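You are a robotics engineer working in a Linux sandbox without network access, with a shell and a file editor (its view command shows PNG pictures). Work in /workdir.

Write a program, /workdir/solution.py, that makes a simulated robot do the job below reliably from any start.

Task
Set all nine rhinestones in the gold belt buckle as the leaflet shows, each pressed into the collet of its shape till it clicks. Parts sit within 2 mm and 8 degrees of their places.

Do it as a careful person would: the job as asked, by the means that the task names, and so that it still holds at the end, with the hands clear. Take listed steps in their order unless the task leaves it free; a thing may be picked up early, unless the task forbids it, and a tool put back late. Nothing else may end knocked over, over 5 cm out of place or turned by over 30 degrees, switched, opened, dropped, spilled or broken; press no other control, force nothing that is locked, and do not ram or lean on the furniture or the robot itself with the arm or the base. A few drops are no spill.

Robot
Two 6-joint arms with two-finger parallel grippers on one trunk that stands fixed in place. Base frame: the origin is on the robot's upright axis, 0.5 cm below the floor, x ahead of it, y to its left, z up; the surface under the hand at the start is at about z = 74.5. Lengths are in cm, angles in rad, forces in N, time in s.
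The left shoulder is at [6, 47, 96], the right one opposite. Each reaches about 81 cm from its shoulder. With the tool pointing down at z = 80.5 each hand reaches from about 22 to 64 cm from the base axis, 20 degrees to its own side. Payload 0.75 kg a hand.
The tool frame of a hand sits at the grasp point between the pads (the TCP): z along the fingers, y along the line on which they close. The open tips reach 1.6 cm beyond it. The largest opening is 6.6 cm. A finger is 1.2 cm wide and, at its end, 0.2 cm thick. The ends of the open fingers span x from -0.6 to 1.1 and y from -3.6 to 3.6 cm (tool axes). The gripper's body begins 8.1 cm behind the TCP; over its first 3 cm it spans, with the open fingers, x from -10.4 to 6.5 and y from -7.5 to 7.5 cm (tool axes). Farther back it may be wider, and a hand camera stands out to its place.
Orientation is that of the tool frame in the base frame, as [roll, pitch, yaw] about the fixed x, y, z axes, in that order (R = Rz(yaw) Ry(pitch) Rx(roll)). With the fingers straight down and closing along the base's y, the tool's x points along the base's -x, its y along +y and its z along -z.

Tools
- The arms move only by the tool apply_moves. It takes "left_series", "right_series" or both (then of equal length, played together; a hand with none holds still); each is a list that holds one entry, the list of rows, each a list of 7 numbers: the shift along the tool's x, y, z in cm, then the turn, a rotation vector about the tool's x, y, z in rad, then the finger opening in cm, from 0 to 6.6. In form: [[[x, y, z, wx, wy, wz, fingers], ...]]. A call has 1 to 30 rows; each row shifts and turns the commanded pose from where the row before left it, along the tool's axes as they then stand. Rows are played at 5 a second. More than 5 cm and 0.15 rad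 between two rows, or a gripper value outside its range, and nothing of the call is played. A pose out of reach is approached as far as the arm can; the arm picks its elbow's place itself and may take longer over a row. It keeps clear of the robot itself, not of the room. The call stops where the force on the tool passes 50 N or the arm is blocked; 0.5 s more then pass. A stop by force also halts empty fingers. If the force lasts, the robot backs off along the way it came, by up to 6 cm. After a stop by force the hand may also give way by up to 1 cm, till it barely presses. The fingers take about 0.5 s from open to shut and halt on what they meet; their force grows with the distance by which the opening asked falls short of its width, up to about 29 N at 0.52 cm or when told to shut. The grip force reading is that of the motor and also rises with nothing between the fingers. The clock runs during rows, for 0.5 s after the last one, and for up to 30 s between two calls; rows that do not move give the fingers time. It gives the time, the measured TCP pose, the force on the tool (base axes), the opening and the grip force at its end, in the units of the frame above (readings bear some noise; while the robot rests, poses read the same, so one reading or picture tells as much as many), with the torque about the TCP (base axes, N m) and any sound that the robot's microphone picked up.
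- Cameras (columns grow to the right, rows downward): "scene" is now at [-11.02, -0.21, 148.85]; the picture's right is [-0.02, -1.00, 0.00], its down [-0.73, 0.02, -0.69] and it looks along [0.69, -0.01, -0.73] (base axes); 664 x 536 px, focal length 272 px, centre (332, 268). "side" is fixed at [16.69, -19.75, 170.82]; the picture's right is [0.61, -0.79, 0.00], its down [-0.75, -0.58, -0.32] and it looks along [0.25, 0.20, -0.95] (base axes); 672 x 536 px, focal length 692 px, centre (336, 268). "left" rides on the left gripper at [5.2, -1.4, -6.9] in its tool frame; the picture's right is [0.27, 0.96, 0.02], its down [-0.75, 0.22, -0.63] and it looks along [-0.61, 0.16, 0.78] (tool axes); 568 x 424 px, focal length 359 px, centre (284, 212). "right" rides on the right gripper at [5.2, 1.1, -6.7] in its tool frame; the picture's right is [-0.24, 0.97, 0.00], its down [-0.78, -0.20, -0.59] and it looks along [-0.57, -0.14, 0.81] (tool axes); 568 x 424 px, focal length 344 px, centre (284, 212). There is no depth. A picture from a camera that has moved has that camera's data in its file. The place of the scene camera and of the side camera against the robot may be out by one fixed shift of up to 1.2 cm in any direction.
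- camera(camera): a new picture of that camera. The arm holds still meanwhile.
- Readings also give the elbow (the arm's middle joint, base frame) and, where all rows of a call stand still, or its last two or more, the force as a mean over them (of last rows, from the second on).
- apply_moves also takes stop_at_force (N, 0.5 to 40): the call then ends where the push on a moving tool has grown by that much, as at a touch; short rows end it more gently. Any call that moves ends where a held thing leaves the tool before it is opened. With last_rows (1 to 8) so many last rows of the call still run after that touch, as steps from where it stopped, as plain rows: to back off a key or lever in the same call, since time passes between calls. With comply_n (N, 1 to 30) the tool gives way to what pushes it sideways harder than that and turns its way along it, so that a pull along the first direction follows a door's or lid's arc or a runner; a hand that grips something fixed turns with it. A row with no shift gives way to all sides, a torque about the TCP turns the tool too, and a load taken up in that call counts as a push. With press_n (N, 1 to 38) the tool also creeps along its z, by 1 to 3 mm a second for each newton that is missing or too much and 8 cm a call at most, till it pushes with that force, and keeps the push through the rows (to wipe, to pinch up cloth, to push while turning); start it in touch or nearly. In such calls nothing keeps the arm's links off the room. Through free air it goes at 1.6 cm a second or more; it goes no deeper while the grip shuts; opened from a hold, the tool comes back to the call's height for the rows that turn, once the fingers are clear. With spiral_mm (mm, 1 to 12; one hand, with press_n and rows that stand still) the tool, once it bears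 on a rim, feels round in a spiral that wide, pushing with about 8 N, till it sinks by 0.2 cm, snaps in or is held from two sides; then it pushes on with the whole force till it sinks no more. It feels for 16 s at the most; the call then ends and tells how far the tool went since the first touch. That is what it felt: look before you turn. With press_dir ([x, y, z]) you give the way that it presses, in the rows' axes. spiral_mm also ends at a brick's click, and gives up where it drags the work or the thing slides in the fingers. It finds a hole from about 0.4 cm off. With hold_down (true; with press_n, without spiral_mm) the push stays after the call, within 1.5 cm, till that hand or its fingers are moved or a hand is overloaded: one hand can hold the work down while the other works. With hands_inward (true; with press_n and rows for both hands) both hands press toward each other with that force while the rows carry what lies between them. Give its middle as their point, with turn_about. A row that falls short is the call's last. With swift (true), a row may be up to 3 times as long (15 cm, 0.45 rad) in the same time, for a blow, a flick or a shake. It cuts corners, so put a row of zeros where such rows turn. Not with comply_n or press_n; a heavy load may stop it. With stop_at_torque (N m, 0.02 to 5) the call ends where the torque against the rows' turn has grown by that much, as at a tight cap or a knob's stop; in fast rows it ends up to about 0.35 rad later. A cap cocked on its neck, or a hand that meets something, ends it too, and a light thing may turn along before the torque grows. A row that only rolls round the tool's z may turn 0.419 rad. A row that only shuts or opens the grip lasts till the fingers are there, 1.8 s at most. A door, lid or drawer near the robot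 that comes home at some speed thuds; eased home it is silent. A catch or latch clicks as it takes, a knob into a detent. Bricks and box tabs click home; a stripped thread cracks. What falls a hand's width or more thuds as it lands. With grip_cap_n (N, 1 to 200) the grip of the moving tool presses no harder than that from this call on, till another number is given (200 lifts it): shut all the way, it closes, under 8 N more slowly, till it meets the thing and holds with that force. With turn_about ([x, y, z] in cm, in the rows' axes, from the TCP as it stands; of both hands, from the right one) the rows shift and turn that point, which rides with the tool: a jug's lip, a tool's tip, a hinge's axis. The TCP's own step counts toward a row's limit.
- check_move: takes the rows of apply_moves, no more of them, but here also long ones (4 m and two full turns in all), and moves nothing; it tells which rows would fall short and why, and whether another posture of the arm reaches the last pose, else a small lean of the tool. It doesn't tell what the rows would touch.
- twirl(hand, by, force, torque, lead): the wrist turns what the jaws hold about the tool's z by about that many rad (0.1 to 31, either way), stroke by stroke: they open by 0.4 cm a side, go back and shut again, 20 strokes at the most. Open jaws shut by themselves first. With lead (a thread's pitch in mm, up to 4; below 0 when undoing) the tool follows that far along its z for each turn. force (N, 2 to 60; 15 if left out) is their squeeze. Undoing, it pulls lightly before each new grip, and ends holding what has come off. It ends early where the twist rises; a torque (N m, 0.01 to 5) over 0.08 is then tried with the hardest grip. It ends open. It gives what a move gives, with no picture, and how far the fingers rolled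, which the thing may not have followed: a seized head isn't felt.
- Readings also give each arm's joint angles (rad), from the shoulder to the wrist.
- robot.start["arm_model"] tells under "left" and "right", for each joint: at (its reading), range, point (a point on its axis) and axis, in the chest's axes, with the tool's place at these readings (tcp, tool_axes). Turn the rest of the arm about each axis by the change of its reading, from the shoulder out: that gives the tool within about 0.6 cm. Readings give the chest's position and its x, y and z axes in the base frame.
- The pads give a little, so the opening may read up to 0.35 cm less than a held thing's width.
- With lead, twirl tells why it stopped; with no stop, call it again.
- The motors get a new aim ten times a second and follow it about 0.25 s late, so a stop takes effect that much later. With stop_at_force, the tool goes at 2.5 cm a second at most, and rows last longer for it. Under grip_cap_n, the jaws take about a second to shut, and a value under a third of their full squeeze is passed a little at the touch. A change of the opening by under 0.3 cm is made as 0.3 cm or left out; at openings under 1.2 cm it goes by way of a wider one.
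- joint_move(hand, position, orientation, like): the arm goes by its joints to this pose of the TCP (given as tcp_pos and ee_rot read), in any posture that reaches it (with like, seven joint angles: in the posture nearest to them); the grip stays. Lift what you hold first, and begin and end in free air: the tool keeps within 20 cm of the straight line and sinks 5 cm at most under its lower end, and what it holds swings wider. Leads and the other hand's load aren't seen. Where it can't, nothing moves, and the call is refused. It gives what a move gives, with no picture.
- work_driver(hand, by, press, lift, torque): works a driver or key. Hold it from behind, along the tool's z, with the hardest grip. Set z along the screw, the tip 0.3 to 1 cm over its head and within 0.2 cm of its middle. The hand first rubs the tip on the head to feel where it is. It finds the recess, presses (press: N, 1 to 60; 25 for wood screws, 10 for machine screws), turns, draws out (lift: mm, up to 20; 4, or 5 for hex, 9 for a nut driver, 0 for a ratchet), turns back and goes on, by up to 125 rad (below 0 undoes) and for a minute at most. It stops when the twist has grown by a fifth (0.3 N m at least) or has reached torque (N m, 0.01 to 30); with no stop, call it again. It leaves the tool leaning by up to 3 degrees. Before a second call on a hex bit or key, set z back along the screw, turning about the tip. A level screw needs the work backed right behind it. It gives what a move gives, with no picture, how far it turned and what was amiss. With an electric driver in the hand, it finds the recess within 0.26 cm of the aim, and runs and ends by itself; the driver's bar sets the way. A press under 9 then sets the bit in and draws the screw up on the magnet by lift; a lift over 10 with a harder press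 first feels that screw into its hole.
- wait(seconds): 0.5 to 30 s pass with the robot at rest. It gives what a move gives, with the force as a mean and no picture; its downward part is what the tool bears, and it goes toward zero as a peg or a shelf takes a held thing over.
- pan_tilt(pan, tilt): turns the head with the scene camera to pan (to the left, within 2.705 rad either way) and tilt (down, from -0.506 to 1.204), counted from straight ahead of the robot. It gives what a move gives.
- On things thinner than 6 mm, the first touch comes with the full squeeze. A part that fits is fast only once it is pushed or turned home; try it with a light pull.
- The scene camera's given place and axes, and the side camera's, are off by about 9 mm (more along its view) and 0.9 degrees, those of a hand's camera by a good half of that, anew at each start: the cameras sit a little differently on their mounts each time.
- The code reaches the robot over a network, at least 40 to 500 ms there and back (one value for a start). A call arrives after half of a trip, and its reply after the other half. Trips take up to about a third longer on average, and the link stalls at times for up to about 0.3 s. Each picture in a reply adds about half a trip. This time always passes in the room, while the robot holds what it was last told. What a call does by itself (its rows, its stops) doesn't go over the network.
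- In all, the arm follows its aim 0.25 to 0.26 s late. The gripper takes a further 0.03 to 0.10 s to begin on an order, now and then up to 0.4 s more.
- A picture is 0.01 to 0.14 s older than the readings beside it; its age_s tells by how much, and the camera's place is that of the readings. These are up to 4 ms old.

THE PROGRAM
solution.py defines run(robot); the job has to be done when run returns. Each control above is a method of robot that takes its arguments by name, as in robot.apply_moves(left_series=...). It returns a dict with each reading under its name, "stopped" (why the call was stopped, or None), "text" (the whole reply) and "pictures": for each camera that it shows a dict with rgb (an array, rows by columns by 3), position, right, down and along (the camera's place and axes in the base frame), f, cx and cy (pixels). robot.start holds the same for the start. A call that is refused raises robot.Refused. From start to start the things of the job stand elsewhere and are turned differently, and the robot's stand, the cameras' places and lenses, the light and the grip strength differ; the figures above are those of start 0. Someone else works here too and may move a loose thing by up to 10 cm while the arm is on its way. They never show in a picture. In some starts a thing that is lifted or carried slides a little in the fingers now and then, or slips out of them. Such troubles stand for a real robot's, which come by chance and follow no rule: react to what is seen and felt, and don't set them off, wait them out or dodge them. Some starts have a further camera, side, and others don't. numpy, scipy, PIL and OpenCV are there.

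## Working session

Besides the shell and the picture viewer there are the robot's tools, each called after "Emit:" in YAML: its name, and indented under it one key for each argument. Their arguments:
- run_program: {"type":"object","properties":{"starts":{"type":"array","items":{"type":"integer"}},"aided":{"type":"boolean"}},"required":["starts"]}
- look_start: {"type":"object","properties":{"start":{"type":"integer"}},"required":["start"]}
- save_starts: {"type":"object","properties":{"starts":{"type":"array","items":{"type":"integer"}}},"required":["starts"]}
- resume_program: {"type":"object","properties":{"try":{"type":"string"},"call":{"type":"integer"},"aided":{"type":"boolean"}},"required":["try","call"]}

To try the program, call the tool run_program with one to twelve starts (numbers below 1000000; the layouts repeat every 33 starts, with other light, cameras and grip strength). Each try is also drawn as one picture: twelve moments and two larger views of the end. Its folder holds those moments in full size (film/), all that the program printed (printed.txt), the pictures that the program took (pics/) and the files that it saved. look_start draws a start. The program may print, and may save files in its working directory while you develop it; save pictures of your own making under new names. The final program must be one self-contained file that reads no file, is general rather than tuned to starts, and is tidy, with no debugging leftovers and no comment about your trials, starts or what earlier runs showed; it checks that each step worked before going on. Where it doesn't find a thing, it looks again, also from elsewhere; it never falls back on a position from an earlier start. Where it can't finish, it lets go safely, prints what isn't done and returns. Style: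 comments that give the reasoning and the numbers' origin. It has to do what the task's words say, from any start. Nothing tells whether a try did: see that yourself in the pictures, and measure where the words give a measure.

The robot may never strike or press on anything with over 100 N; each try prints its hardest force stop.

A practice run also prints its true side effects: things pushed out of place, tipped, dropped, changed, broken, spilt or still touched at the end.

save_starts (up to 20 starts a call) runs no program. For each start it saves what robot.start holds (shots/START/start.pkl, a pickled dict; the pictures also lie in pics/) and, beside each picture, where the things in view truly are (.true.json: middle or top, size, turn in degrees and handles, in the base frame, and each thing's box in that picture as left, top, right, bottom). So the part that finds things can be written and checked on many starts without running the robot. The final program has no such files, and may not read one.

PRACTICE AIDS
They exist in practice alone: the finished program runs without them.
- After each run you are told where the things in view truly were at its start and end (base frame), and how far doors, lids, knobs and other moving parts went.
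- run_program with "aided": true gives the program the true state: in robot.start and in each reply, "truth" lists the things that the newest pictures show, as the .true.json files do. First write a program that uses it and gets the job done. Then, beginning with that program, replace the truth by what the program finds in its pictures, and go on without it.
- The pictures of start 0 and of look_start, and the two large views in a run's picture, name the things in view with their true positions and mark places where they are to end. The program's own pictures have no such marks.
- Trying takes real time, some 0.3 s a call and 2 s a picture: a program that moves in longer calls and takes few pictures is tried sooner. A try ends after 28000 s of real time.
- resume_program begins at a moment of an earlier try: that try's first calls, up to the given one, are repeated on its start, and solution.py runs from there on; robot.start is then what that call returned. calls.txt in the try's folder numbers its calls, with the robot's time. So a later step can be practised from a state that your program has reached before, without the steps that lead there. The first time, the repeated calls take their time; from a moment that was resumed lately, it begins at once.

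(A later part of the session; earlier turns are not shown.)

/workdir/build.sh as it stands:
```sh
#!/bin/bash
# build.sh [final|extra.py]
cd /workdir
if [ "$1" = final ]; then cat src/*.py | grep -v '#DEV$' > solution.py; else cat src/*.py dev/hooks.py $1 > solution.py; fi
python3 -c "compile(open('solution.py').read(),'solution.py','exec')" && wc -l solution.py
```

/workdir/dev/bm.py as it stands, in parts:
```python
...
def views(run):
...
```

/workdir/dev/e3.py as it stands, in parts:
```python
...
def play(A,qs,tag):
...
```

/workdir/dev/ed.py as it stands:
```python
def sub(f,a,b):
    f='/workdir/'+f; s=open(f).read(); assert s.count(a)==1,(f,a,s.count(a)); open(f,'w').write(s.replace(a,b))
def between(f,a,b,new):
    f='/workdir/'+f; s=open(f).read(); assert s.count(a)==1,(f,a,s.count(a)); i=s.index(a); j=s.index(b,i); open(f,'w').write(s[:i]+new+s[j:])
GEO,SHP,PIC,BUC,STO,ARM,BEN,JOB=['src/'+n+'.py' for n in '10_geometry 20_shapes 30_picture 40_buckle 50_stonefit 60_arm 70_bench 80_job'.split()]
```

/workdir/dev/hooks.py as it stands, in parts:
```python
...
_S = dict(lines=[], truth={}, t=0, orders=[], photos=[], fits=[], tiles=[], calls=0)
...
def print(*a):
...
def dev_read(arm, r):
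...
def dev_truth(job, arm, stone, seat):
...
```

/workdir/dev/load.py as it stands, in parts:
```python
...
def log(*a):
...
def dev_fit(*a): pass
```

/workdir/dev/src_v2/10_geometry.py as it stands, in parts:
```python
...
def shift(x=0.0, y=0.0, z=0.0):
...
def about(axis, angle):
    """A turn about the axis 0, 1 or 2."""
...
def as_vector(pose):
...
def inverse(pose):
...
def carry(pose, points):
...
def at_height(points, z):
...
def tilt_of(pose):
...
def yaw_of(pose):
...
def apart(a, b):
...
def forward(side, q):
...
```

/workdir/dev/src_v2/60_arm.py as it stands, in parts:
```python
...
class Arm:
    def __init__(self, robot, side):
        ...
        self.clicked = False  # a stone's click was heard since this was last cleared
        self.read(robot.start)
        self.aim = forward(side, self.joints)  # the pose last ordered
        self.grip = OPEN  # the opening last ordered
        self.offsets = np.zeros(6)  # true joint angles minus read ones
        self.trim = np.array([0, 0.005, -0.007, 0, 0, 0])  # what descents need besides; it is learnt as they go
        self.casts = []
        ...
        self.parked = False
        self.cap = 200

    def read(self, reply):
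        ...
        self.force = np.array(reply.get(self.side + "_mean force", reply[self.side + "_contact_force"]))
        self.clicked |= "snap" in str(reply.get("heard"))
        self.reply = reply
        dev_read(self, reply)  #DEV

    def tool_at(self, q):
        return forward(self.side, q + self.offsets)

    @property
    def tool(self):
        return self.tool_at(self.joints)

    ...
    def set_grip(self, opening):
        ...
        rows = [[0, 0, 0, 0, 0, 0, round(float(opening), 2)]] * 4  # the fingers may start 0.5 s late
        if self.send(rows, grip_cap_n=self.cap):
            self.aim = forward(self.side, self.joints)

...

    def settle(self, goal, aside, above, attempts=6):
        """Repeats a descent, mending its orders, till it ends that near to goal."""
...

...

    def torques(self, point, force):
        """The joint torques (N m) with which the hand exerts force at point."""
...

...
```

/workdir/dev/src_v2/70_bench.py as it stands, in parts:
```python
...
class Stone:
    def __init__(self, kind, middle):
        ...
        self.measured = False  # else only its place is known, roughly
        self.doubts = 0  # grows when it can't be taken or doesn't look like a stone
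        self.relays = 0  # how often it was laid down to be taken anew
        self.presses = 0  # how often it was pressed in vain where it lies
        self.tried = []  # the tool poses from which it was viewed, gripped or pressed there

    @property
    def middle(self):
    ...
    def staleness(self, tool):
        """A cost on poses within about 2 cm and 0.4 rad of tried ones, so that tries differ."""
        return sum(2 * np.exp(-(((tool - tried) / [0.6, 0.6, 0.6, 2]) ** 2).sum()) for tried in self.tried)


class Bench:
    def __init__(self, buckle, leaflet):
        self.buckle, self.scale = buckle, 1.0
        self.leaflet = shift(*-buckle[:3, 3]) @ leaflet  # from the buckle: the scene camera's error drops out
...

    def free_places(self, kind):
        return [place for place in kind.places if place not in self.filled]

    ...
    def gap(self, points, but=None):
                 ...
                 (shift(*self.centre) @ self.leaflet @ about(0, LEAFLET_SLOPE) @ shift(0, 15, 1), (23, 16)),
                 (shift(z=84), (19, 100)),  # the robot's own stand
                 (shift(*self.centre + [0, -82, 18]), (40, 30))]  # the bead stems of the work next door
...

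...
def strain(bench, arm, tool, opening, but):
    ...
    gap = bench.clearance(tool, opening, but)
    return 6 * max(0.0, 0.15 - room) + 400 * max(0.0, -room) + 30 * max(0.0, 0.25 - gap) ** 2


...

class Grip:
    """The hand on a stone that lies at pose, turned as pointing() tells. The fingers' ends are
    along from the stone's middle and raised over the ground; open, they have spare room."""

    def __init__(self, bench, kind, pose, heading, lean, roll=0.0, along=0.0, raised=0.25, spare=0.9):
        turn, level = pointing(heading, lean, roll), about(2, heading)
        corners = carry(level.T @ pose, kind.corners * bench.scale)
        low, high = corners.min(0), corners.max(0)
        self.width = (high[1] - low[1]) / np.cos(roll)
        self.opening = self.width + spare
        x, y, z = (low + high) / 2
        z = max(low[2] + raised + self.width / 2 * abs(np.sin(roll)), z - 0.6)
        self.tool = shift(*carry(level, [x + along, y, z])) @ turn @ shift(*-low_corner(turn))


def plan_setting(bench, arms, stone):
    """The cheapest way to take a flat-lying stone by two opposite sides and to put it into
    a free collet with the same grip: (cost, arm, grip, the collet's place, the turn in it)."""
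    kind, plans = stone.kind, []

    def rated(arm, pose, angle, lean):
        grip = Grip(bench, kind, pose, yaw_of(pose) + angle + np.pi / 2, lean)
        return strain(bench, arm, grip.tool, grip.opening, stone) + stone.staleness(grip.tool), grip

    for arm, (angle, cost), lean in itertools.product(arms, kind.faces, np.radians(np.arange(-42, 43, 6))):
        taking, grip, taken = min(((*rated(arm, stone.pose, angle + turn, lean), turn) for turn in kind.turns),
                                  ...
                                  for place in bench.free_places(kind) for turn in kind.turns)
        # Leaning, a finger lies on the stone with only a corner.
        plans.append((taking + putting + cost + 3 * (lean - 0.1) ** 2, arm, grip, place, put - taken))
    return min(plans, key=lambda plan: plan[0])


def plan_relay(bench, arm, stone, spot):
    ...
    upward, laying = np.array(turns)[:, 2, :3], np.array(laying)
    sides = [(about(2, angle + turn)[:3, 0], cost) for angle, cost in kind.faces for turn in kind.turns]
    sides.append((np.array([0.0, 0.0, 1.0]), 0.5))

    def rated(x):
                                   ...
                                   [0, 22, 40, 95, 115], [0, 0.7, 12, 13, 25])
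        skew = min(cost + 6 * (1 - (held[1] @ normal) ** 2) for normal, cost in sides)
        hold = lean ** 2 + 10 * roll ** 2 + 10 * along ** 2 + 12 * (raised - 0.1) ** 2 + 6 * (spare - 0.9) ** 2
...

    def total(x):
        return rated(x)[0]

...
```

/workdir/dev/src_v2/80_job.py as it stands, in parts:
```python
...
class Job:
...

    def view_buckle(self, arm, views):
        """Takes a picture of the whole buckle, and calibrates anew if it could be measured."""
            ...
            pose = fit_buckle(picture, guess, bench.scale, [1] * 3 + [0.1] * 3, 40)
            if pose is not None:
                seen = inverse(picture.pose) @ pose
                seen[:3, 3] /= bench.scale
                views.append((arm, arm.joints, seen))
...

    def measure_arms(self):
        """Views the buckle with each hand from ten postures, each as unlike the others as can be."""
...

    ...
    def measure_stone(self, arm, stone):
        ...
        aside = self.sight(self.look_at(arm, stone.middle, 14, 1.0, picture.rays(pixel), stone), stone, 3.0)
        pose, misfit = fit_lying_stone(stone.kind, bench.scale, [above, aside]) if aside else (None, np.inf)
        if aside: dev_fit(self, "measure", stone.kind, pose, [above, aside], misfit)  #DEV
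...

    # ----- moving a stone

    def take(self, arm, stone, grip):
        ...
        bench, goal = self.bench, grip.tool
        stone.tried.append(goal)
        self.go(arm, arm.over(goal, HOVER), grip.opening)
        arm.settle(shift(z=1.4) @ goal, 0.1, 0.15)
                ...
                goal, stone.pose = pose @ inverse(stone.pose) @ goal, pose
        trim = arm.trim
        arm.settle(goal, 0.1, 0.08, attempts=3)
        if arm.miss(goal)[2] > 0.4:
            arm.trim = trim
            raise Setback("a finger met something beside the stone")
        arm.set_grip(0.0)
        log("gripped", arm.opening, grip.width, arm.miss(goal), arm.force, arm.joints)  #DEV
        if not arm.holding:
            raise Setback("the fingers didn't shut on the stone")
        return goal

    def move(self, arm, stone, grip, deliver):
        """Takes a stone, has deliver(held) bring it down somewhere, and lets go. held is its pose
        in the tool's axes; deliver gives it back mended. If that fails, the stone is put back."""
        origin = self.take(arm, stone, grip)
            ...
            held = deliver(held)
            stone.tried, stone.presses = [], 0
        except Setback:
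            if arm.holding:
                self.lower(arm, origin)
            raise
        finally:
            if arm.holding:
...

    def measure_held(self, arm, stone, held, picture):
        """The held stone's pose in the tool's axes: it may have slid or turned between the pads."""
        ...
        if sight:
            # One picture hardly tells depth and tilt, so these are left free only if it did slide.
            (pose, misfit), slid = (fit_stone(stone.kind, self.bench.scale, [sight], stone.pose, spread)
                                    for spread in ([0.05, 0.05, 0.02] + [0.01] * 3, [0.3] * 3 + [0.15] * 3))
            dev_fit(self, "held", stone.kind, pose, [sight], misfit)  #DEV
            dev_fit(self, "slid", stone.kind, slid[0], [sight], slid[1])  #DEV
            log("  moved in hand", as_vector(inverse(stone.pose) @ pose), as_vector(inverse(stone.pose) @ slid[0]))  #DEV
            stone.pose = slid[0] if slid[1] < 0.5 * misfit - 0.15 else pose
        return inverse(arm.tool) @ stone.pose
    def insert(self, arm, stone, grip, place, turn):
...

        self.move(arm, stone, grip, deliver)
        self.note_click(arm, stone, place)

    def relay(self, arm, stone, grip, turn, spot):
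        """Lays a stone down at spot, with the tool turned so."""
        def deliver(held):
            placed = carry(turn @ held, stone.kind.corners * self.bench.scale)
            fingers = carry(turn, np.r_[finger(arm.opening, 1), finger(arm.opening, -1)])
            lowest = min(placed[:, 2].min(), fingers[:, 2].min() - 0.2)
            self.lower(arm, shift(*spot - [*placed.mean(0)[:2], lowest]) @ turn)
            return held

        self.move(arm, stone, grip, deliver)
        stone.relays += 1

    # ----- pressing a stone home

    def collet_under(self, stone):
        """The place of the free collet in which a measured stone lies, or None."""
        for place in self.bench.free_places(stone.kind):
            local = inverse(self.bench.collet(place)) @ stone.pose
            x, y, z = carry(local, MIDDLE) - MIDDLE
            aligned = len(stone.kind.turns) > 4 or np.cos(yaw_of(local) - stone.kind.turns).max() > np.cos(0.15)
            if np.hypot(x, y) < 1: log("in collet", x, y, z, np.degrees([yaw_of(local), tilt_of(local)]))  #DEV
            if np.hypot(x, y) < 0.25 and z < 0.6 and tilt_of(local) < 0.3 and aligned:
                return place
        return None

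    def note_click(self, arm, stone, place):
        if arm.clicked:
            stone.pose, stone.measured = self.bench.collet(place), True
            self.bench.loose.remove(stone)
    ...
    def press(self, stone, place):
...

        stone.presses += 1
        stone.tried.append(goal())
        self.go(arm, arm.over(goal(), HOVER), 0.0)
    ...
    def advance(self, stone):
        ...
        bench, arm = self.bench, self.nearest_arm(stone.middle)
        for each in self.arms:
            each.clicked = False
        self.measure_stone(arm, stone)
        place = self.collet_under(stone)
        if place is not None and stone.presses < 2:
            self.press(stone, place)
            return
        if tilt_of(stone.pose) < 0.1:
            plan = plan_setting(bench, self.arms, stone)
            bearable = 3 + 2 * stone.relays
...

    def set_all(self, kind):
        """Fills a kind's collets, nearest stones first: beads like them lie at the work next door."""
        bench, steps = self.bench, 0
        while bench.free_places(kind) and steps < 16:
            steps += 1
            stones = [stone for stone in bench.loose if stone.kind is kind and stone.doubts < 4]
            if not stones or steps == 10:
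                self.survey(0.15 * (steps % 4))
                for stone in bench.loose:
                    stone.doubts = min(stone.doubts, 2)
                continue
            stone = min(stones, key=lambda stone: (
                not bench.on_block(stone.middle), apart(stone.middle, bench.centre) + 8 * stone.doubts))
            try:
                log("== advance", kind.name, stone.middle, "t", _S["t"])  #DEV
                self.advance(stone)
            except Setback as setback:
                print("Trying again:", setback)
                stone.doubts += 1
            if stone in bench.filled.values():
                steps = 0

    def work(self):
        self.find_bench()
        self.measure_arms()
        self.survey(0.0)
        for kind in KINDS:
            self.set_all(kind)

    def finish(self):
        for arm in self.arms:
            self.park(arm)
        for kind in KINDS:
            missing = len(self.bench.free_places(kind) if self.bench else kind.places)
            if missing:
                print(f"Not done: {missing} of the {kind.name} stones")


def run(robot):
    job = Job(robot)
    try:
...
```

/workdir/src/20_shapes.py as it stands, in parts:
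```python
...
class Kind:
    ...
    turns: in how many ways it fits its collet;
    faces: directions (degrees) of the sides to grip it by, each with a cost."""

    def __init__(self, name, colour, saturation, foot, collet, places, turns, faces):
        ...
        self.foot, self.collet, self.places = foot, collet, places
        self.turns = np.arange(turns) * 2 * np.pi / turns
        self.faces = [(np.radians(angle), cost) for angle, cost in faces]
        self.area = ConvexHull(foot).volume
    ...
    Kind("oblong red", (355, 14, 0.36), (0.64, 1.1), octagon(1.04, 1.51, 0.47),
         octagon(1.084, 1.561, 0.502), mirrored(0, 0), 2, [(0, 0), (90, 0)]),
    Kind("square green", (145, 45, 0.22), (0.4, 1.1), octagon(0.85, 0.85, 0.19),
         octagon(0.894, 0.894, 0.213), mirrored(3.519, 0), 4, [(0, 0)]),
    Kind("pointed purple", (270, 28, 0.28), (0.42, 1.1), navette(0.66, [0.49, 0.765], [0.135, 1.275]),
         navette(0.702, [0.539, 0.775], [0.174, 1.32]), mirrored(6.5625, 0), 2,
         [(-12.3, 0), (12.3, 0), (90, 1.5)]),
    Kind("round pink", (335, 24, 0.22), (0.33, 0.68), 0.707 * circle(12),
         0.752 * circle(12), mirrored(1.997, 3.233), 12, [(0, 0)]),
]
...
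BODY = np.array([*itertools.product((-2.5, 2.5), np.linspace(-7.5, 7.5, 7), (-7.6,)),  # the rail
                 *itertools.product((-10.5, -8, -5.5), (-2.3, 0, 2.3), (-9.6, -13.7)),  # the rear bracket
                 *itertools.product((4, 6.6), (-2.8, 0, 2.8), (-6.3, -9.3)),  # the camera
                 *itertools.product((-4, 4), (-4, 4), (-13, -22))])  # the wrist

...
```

```bash
cd /workdir && cp -r src dev/src_v3 && python3 - <<'E'
exec(open('dev/ed.py').read())
open('src/00_head.py','w').write('''"""Sets nine rhinestones in a belt buckle, in the leaflet's order.

The arms are soft and their readings are off by far more than a collet's 1 mm of
play. So each hand first views the buckle from several postures, which shows the
errors of its joints and its camera. After that, every stone goes through the same
loop: look how it lies, then press it home if it lies in its collet, else put it
into one, else lay it where it can be gripped better. A slip, a missed grip or a
stone that someone moved only means one more round of that loop. A stone counts as
set when its click was heard and a later picture shows it in its collet.
"""

''')
# shapes
sub(SHP,'''    faces: directions (degrees) of the sides to grip it by, each with a cost."""''','''    faces: the sides to grip it by: each one's direction (degrees), its cost, and by
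    how many degrees the fingers may be askew to it before the stone squirts out."""''')
sub(SHP,"self.faces = [(np.radians(angle), cost) for angle, cost in faces]","self.faces = [(np.radians(angle), cost, np.radians(askew)) for angle, cost, askew in faces]")
sub(SHP,"[(0, 0), (90, 0)]","[(0, 0, 25), (90, 0, 20)]")
sub(SHP,"4, [(0, 0)]","4, [(0, 0, 40)]")
sub(SHP,"[(-12.3, 0), (12.3, 0), (90, 1.5)]","[(-12.3, 0, 35), (12.3, 0, 35), (90, 2, 8)]")
sub(SHP,"12, [(0, 0)]","12, [(0, 0, 90)]")
sub(SHP,"(-10.5, -8, -5.5), (-2.3, 0, 2.3), (-9.6, -13.7)),  # the rear bracket","(-10.5, -8, -5.5), (-2.3, 0, 2.3), (-9.6,)),  # the rear bracket\n                 *itertools.product((-12, -9), (-2.3, 2.3), (-12.5, -15)),")
sub(SHP,"(-4, 4), (-4, 4), (-13, -22))])","(-6.5, 6.5), (-4.5, 4.5), (-14, -18, -22))])")
# arm
sub(ARM,"        self.cap = 200\n","")
sub(ARM,"if self.send(rows, grip_cap_n=self.cap):","if self.send(rows):")
sub(ARM,"""        self.read(robot.start)
""","""        self.pops = []  # where the fingers were when a stone was heard to come loose
        self.offsets = np.zeros(6)  # true joint angles minus read ones
        self.read(robot.start)
""")
sub(ARM,"""        self.grip = OPEN  # the opening last ordered
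        self.offsets = np.zeros(6)  # true joint angles minus read ones
""","""        self.grip = OPEN  # the opening last ordered
""")
sub(ARM,"""        self.clicked |= "snap" in str(reply.get("heard"))
        self.reply = reply
        dev_read(self, reply)  #DEV
""","""        self.reply = reply
        self.listen(reply)
        dev_read(self, reply)  #DEV

    def listen(self, reply):
        self.clicked |= "snap" in str(reply.get("heard"))
        if "pop" in str(reply.get("heard")):
            self.pops.append(carry(self.tool, TIP))
""")
sub(ARM,"""        self.clicked |= "snap" in str(reply.get("heard"))
        data =""","""        self.listen(reply)
        data =""")
between(ARM,"    def settle(","    def torques(",'''    def approach(self, goal, aside, above, attempts):
        """Repeats a descent, mending its orders, till it ends that near to goal.
        Tells whether the way was free: in the air, friction reads as 4 N at most."""
        trim = self.trim
        for attempt in range(attempts):
            self.descend(goal, [1.5, 1.0, 0.5, 0.0])
            miss = self.miss(goal)
            log("  settle", attempt, miss, (self.trim * 1000).round(), self.force[2])  #DEV
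            if miss[2] > 0.2 and self.force[2] > 7:
                self.trim = trim
                return False
            if np.hypot(*miss[:2]) < aside * (1 + 0.15 * attempt) and abs(miss[2]) < above:
                break
            # Descents scatter by 0.04 cm, so a small miss is mended only by half.
            gain = 0.9 if np.linalg.norm(miss) > 0.15 else 0.5
            self.trim = np.clip(self.trim + gain * (self.angles_over(goal, 0) - self.joints), -0.025, 0.025)
        return True

    def settle(self, goal, aside, above):
        """Comes to rest at a goal in the air."""
        if not self.approach(goal, aside, above, 6):
            self.lift(goal)
            raise Setback(f"the {self.side} hand met something on its way down")

    def land(self, goal, height, aside):
        """Settles at height over goal and goes on to 0.1 cm under it: a touch of about 1 N.
        A joint that sticks on this last bit throws the fingers aside; then it is done anew."""
        above = shift(z=height) @ goal
        for allowance in (0.06, 0.08, 0.1):
            self.settle(above, aside, 0.1)
            self.descend(above, np.linspace(0, -height - 0.1, 4)[1:])
            log("  touch", self.miss(goal), self.force[2])  #DEV
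            if np.hypot(*self.miss(goal)[:2]) < aside + allowance:
                return

    def put_down(self, level):
        """Lowers the fingers right where they are, till they touch or reach level."""
        self.send(self.rows_to(shift(z=level - carry(self.tool, TIP)[2]) @ self.aim), stop_at_force=8)
        self.aim = forward(self.side, self.joints)

''')
# bench
sub(BEN,"""        self.doubts = 0 ""","""        self.place = None  # of the collet in which it lies
        self.doubts = 0 """)
sub(BEN,"""gripped or pressed there
""","""gripped or pressed there
        self.barred = []  # the fingers' closing directions with which one met something there
""")
sub(BEN,"""        return sum(2 * np.exp(-(((tool - tried) / [0.6, 0.6, 0.6, 2]) ** 2).sum()) for tried in self.tried)
""",'''        return sum(2 * np.exp(-(((tool - tried) / [0.6, 0.6, 0.6, 2]) ** 2).sum()) for tried in self.tried)

    def hindrance(self, tool):
        """A cost on closing within about 35 degrees of a barred direction, as at a board's edge."""
        return sum(5 * (tool[:3, 1] @ direction) ** 6 for direction in self.barred)
''')
sub(BEN,"(shift(z=84), (19, 100))","(shift(z=85), (20, 100))")
sub(BEN,"""    def free_places(""",'''    def move_buckle(self, pose):
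        """Takes a newly seen pose for the buckle's; it stays level and as high as it was."""
        leaflet = shift(*self.centre) @ self.leaflet
        self.buckle = shift(*pose[:2, 3], self.centre[2]) @ about(2, yaw_of(pose))
        self.leaflet = shift(*-self.centre) @ leaflet
        for place, stone in self.filled.items():
            stone.pose = self.collet(place)

    def free_places(''')
sub(BEN,"+ 30 * max(0.0, 0.25 - gap) ** 2\n","+ 30 * max(0.0, 0.25 - gap) ** 2 + 60 * max(0.0, -gap)\n")
between(BEN,"class Grip:","def plan_setting",'''class Grip:
    """The hand on a stone that lies at pose, turned as pointing() tells. The fingers' ends are
    along from the stone's middle and raised over the ground; open, they have spare room.
    depth tells how far the higher of the two ends reaches down from the stone's top."""

    def __init__(self, bench, kind, pose, heading, lean, roll=0.0, along=0.0, raised=0.25, spare=0.9):
        turn, level = pointing(heading, lean, roll), about(2, heading)
        corners = carry(level.T @ pose, kind.corners * bench.scale)
        low, high = corners.min(0), corners.max(0)
        self.width = (high[1] - low[1]) / np.cos(roll)
        self.opening = self.width + spare
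        x, y, z = (low + high) / 2
        # On the buckle the fingers stay over the collets' walls: shut on one, they would lift it all.
        lowest = max(low[2] + raised, (bench.centre[2] + WALL + 0.17) * bench.on_block(pose[:3, 3]))
        slope = self.width / 2 * abs(np.sin(roll))
        z = max(lowest + slope, z - 0.6)
        self.depth = high[2] - z - slope
        self.tool = shift(*carry(level, [x + along, y, z])) @ turn @ shift(*-low_corner(turn))

    def cost(self, bench, arm, stone):
        return (strain(bench, arm, self.tool, self.opening, stone)
                + stone.staleness(self.tool) + stone.hindrance(self.tool))


''')
between(BEN,"    def rated(arm, pose, angle, lean):","        # Leaning, a finger",'''    def taking(arm, angle, lean, turn):
        grip = Grip(bench, kind, stone.pose, yaw_of(stone.pose) + angle + turn + np.pi / 2, lean)
        return grip.cost(bench, arm, stone), turn, grip

    def putting(arm, angle, lean, turn, place):
        pose = bench.collet(place) @ shift(z=PROUD)
        grip = Grip(bench, kind, pose, yaw_of(pose) + angle + turn + np.pi / 2, lean)
        return strain(bench, arm, grip.tool, grip.opening, stone), turn, place

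    for arm, (angle, cost, _), lean in itertools.product(arms, kind.faces, np.radians(np.arange(-42, 43, 6))):
        take, taken, grip = min(taking(arm, angle, lean, turn) for turn in kind.turns)
        put, laid, place = min(putting(arm, angle, lean, turn, place)
                               for turn in kind.turns for place in bench.free_places(kind))
''')
sub(BEN,"plans.append((taking + putting + cost + 3 * (lean - 0.1) ** 2, arm, grip, place, put - taken))","plans.append((take + put + cost + 3 * (lean - 0.1) ** 2, arm, grip, place, laid - taken))")
sub(BEN,"""    sides = [(about(2, angle + turn)[:3, 0], cost) for angle, cost in kind.faces for turn in kind.turns]
    sides.append((np.array([0.0, 0.0, 1.0]), 0.5))
""","""    sides = [(about(2, angle + turn)[:3, 0], *rest) for angle, *rest in kind.faces for turn in kind.turns]
    sides.append((np.array([0.0, 0.0, 1.0]), 0.5, 0.5))  # top and back
""")
between(BEN,"        skew = min(cost","    def total(x)",'''        skew = min(cost + 3 * (np.arccos(min(abs(held[1] @ normal), 1)) / askew) ** 2 for normal, cost, askew in sides)
        hold = lean ** 2 + 10 * roll ** 2 + 10 * along ** 2 + 6 * (raised - 0.1) ** 2 + 6 * (spare - 0.9) ** 2
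        # The top 0.4 cm of a stone slope: a finger that reaches no deeper shoots it away.
        shallow = 50 * max(0.0, 0.6 - grip.depth) ** 2
        return grip.cost(bench, arm, stone) + skew + hold + shallow + costs.min(), arm, grip, turns[costs.argmin()]

''')
# job
between(JOB,"    def view_buckle(","    def measure_arms(",'''    def locate_buckle(self, picture):
        """The buckle's pose in a picture that shows all of it; None if it can't be measured."""
        bench = self.bench
        for guess in (bench.buckle, spot_buckle(picture, bench.centre[2])):
            if guess is not None:
                guess = lock_on_buckle(picture, guess, bench.scale)
                pose = fit_buckle(picture, guess, bench.scale, [1] * 3 + [0.1] * 3, 40)
                if pose is not None:
                    return pose
        return None

    def view_buckle(self, arm, views):
        """Takes a picture of the buckle, and calibrates anew if it could be measured."""
        bench = self.bench
        picture = arm.photograph()
        pose = self.locate_buckle(picture)
        if pose is not None:
            seen = inverse(picture.pose) @ pose
            seen[:3, 3] /= bench.scale
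            views.append((arm, arm.joints, seen))
            bench.buckle, bench.scale, misses = calibrate(self.arms, views, bench.buckle)
            log("calibrated", len(views), bench.buckle[:3, 3], bench.scale, misses.round(2))  #DEV

''')
sub(JOB,"""        if pose is not None:
            bench.buckle = shift(*pose[:2, 3], bench.centre[2]) @ about(2, yaw_of(pose))
""","""        log("  refit", pose if pose is None else as_vector(inverse(bench.buckle) @ pose))  #DEV
        if pose is not None:
            bench.move_buckle(pose)
""")
between(JOB,"        pose, misfit = fit_lying_stone(stone.kind, bench.scale, [above, aside]) if","    # ----- moving a stone",'''        if not aside:
            raise Setback(f"the {name} stone doesn't show from the side")
        if bench.on_block(stone.middle):
            self.refit_buckle(aside[0])
        stone.place, pose = self.collet_under(stone, [above, aside])
        if stone.place is None:
            pose, misfit = fit_lying_stone(stone.kind, bench.scale, [above, aside])
            dev_fit(self, "measure", stone.kind, pose, [above, aside], misfit)  #DEV
            if misfit > (1.8 if bench.on_block(stone.middle) else 1.2):  # off the gold, stones fit to half a pixel
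                stone.doubts += 1
                raise Setback(f"what looked like a {name} stone shows another shape")
        stone.pose, stone.measured = pose, True
        bench.loose = [other for other in bench.loose if other is stone or apart(other.middle, stone.middle) > 1.1]

    def collet_under(self, stone, sights):
        """The place of the free collet in which a stone lies, and the stone's pose; else two Nones.
        Mirrored gold blurs its outline and feigns tilts, so it is only asked if it could lie flat there."""
        bench = self.bench
        for place in bench.free_places(stone.kind):
            seat = bench.collet(place) @ shift(z=PROUD)
            if apart(crossing(sights), seat[:3, 3]) < 0.7:
                pose, misfit = fit_stone(stone.kind, bench.scale, sights, seat, [0.15] * 3 + [0, 0, 0.1], slack=1.0)
                x, y, z, _, _, turn = as_vector(inverse(seat) @ pose)
                dev_fit(self, "seated", stone.kind, pose, sights, misfit)  #DEV
                log("in collet", x, y, z, turn, misfit)  #DEV
                if misfit < 1.6 and np.hypot(x, y) < 0.27 and z < 0.4 and (abs(turn) < 0.2 or stone.kind.round):
                    return place, pose
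        return None, None

''')
sub(SHP,"""        self.turns = np.arange(turns) * 2 * np.pi / turns
""","""        self.turns, self.round = np.arange(turns) * 2 * np.pi / turns, turns > 4
""")
sub(JOB,"        stone.tried.append(goal)\n","        stone.tried += [goal, goal @ about(2, np.pi)]\n")
between(JOB,"        trim = arm.trim\n","        return goal\n",'''        trim = arm.trim
        arm.approach(goal, 0.1, 0.08, 3)
        arm.trim = trim  # down here the fingers may have rubbed on something
        if arm.miss(goal)[2] > max(0.2, grip.depth - 0.5):
            stone.barred.append(goal[:3, 1])
            arm.lift(goal)
            raise Setback("a finger met something beside the stone")
        arm.set_grip(0.0)
        log("gripped", arm.opening, grip.width, grip.depth, arm.miss(goal), arm.force, arm.joints)  #DEV
        if not arm.holding or arm.opening > grip.width + 0.25:
            arm.set_grip(grip.opening)
            arm.lift(goal)
            raise Setback("the fingers didn't shut on the stone alone")
''')
sub(JOB,"""            stone.tried, stone.presses = [], 0
        except Setback:
            if arm.holding:
                self.lower(arm, origin)
            raise
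""","""            stone.tried, stone.barred, stone.presses = [], [], 0
        except Setback:
            self.put_back(arm, origin)
            raise
""")
sub(JOB,"""    def measure_held(""","""    def put_back(self, arm, origin):
        try:
            self.check_hold(arm)
            self.lower(arm, origin)
        except Setback:
            if arm.holding:
                arm.put_down(self.bench.table)

    def measure_held(""")
between(JOB,"            # One picture hardly tells","            dev_fit(self, \"held\"",'''            # One picture hardly tells depth and tilt, so these are left free only if it did slide.
            (pose, misfit), slid = (
                fit_stone(stone.kind, self.bench.scale, [sight], stone.pose, spread, axes=arm.tool[:3, :3])
                for spread in ([0.2, 0.05, 0.03, 0.01, 0.02, 0.02], [0.3, 0.05, 0.3, 0.02, 0.2, 0.1]))
''')
sub(JOB,"stone.pose = slid[0] if slid[1] < 0.5 * misfit - 0.15 else pose","stone.pose = slid[0] if misfit > 1.0 and slid[1] < 0.55 * misfit else pose")
between(JOB,"    def collet_under(self, stone):","    def note_click","")
sub(JOB,"""        self.note_click(arm, stone, place)
        arm.lift(goal())
        dev_truth(self, arm, stone, bench.collet(place))  #DEV
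        if not arm.clicked:
            raise Setback(f"the {stone.kind.name} stone didn't click")
""",'''        self.note_click(arm, stone, place)
        arm.lift(goal())
        dev_truth(self, arm, stone, bench.collet(place))  #DEV
        if place not in bench.filled:
            raise Setback(f"the {stone.kind.name} stone didn't click")

    def inspect(self):
        """Looks at the whole buckle. A collet that shows its bare floor counts as
        free again; a stone that may have been heard to come loose is pressed anew."""
        bench = self.bench
        picture = self.look_at(self.nearest_arm(bench.centre), bench.centre, 16, 0.5)
        pose = self.locate_buckle(picture)
        log("inspect", pose if pose is None else as_vector(inverse(bench.buckle) @ pose))  #DEV
        if pose is not None:
            bench.move_buckle(pose)
        pops = [arm.pops.pop() for arm in self.arms for _ in list(arm.pops)]
        for place, stone in list(bench.filled.items()):
            pixels = picture.project(stone.middle + at_height(0.3 * circle(20), 0.0))
            gold, own = (sample(mask, pixels, 0).sum() for mask in (picture.gold(), picture.coloured(*stone.kind.colour)))
            log("  shows", stone.kind.name, place, gold, own)  #DEV
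            if gold > own + 5:
                del bench.filled[place]
            elif any(apart(pop, stone.middle) < 4 for pop in pops):
                self.press(stone, place)
''')
sub(JOB,"""        if arm.clicked:
            stone.pose,""","""        if arm.clicked and stone in self.bench.loose:
            stone.pose,""")
sub(JOB,"""        stone.presses += 1
""","""        arm.clicked = False
        stone.presses += 1
""")
sub(JOB,"""        for each in self.arms:
            each.clicked = False
        self.measure_stone(arm, stone)
        place = self.collet_under(stone)
        if place is not None and stone.presses < 2:
            self.press(stone, place)
            return
        if tilt_of(stone.pose) < 0.1:
""","""        self.measure_stone(arm, stone)
        if stone.place is not None and stone.presses < 2:
            self.press(stone, stone.place)
            return
        if stone.place is None and tilt_of(stone.pose) < 0.1:
""")
sub(JOB,"""        self.move(arm, stone, grip, deliver)
        self.note_click(""","""        arm.clicked = False
        self.move(arm, stone, grip, deliver)
        self.note_click(""")
s=open(JOB).read(); s=s[:s.index("    def set_all(")]+'''    def set_all(self, kind):
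        """Fills a kind's collets, nearest stones first: beads like them lie at the work next door."""
        bench, steps = self.bench, 0
        while bench.free_places(kind) and steps < 16:
            steps += 1
            stones = [stone for stone in bench.loose if stone.kind is kind and stone.doubts < 4]
            if not stones or steps == 10:
                attempt(self.inspect)
                self.survey(0.15 * (steps % 4))
                for stone in bench.loose:
                    stone.doubts = min(stone.doubts, 2)
                continue
            stone = min(stones, key=lambda stone: (
                not bench.on_block(stone.middle), apart(stone.middle, bench.centre) + 8 * stone.doubts))
            log("== advance", kind.name, stone.middle, "t", _S["t"])  #DEV
            if not attempt(self.advance, stone):
                stone.doubts += 1
            if stone in bench.filled.values():
                steps = 0

    def work(self):
        if any(attempt(self.find_bench) and attempt(self.measure_arms) for _ in range(3)):
            self.survey(0.0)
            for kind in KINDS * 2:  # the second round is for what the first has left
                if self.bench.free_places(kind):
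                    self.set_all(kind)
                    attempt(self.inspect)

    def finish(self):
        for arm in self.arms:
            if not attempt(self.park, arm):
                arm.send(arm.rows_to(shift(z=10) @ arm.aim))
        for kind in KINDS:
            missing = len(self.bench.free_places(kind) if self.bench else kind.places)
            if missing:
                print(f"Not done: {missing} of the {kind.name} stones")


def attempt(step, *arguments):
    """Runs a step and tells whether it worked. A fit to a useless picture raises ValueError."""
    try:
        step(*arguments)
    except (Setback, ValueError) as setback:
        print("Setback:", setback)
        if isinstance(setback, ValueError): log(_tb.format_exc())  #DEV
        return False
    return True


def run(robot):
    job = Job(robot)
    try:
        job.work()
    finally:
        job.finish()
'''
open(JOB,'w').write(s)
E
./build.sh && (python3 dev/feas.py 1 2 3 4 5 6 7 8 9 10 > /tmp/f1 2>&1 & python3 dev/feas.py 11 12 13 14 15 16 17 18 19 0 > /tmp/f2 2>&1; wait; cat /tmp/f1 /tmp/f2 | cut -c1-230)
```

```text
1646 solution.py
1
    [47.  1.] press [0.2, 0.2, 0.2, 0.2, 0.2, 0.2, 0.2, 0.3, 0.2] 5s
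2
    [43.  0.] press [0.2, 0.2, 0.2, 0.2, 0.2, 0.2, 0.2, 0.2, 0.2] 5s
3
    [50.  2.] press [0.2, 0.3, 0.2, 0.2, 0.2, 0.2, 0.2, 0.3, 0.7] 9s
    square green[ 63. -21.] direct 119.0 relay 0.3 right roll -0 lean -21 gap 0.95 room 0.22 spare 0.90 tip [-0.001 -0.     0.101] 2s then 0.0
    pointed purple[60.  0.] direct 103.9 relay 9.8 right roll -13 lean 36 gap 0.00 room 0.00 spare 0.69 tip [-0.115 -0.058  0.552] 3s then 0.1
4
    [50.  7.] press [0.2, 0.2, 0.2, 0.2, 0.3, 0.2, 0.2, 0.2, 0.2] 10s
    pointed purple[54. -4.] direct 19.8 relay 2.0 right roll -5 lean 33 gap 0.16 room 0.15 spare 0.73 tip [-0.135 -0.138  0.156] 3s then 0.0
    round pink[59.  5.] direct 5.5 relay 1.2 left roll -4 lean -28 gap 0.24 room 0.07 spare 0.90 tip [-0.012  0.006  0.2  ] 2s then 0.0
5
    [46. -7.] press [0.2, 0.2, 0.2, 0.2, 0.2, 0.2, 0.2, 0.2, 0.2] 5s
6
    [49. -1.] press [0.2, 0.2, 0.2, 0.2, 0.2, 0.2, 0.2, 0.3, 0.4] 4s
7
    [44. 11.] press [0.2, 0.2, 0.2, 0.2, 0.2, 0.2, 0.2, 0.2, 0.2] 7s
    pointed purple[ 53. -16.] direct 200.0 relay 0.1 right roll 0 lean -14 gap 2.08 room 0.31 spare 0.90 tip [0.  0.  0.1] 2s then 0.0
8
    [48. -5.] press [0.2, 0.2, 0.2, 0.2, 0.2, 0.2, 0.3, 0.2, 0.2] 7s
    square green[57.  3.] direct 21.6 relay 1.6 left roll -6 lean -33 gap 0.25 room 0.07 spare 0.90 tip [-0.004  0.     0.215] 2s then 0.0
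9
    [44. 11.] press [0.2, 0.2, 0.2, 0.2, 0.2, 0.2, 0.2, 0.2, 0.2] 5s
10
    [49. -6.] press [0.2, 0.2, 0.2, 0.2, 0.3, 0.2, 0.2, 0.2, 0.2] 7s
    square green[59.  0.] direct 42.9 relay 3.1 left roll -9 lean -36 gap 0.20 room 0.00 spare 0.88 tip [ 0.068 -0.04   0.361] 2s then 0.0
11
    [43. -8.] press [0.2, 0.2, 0.2, 0.2, 0.2, 0.2, 0.2, 0.2, 0.2] 6s
12
    [ 41. -17.] press [0.2, 0.2, 0.2, 0.2, 0.2, 0.2, 0.2, 0.2, 0.2] 5s
13
    [45.  4.] press [0.2, 0.2, 0.2, 0.2, 0.2, 0.2, 0.2, 0.2, 0.2] 8s
    square green[44. 15.] direct 31.3 relay 0.7 left roll 0 lean 14 gap 0.23 room 0.31 spare 0.89 tip [-0.029  0.065  0.1  ] 3s then 0.0
14
    [51.  6.] press [0.2, 0.2, 0.3, 0.2, 0.3, 0.2, 0.2, 0.2, 0.3] 6s
    pointed purple[60. -5.] direct 3.0 relay 1.5 right roll 2 lean -38 gap 0.25 room 0.08 spare 0.90 tip [-0.011 -0.002  0.14 ] 2s then 0.0
15
    [ 50. -10.] press [0.2, 0.2, 0.2, 0.2, 0.2, 0.2, 0.2, 0.2, 0.2] 7s
    round pink[68. 16.] direct 26.2 relay 1.2 left roll 1 lean 33 gap 0.25 room 0.07 spare 0.90 tip [-0.015  0.005  0.126] 2s then 0.0
16
    [49.  6.] press [0.2, 0.2, 0.2, 0.2, 0.3, 0.2, 0.2, 0.2, 0.2] 10s
    pointed purple[56. 14.] direct 21.4 relay 0.8 left roll 1 lean -17 gap 0.22 room 0.20 spare 0.90 tip [0.058 0.011 0.172] 2s then 0.0
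    round pink[58. -1.] direct 92.3 relay 3.6 right roll 19 lean -24 gap 0.15 room 0.00 spare 0.90 tip [-0.002 -0.     0.429] 3s then 0.0
17
    [50.  1.] press [0.2, 0.2, 0.2, 0.2, 0.2, 0.2, 0.2, 0.5, 0.3] 4s
18
    [48. -5.] press [0.2, 0.2, 0.2, 0.2, 0.2, 0.2, 0.2, 0.2, 0.3] 5s
19
    [48. -7.] press [0.2, 0.2, 0.2, 0.2, 0.2, 0.2, 0.2, 0.2, 0.2] 5s
numpy/_core/fromnumeric.py:3860: RuntimeWarning: Mean of empty slice.
  return _methods._mean(a, axis=axis, dtype=dtype,
numpy/_core/_methods.py:144: RuntimeWarning: invalid value encountered in scalar divide
  ret = ret.dtype.type(ret / rcount)
Traceback (most recent call last):
  File "/workdir/dev/feas.py", line 23, in <module>
    job=fake(s); bench=job.bench; o=[]; t0=time.time(); pr=[]
  File "/workdir/dev/feas.py", line 10, in fake
    else: F=spot_leaflet(P,B)
            ~~~~~~~~~~~~^^^^^
  File "/workdir/src/40_buckle.py", line 124, in spot_leaflet
    return foot(minimize(mismatch, min(grid, key=mismatch), method="Nelder-Mead").x)
                                   ~~~^^^^^^^^^^^^^^^^^^^^
  File "/workdir/src/40_buckle.py", line 120, in mismatch
    inside, outside = sample(colourful, picture.project(carry(foot(x), rings * x[3])))
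                                                              ~~~~^^^
  File "/workdir/src/40_buckle.py", line 117, in foot
    return shift(*(buckle[:3, 3] + [x[0], x[1], -FACE_HEIGHT])) @ about(2, x[2] - np.pi / 2)
                   ~~~~~~^^^^^^^
TypeError: 'NoneType' object is not subscriptable
```

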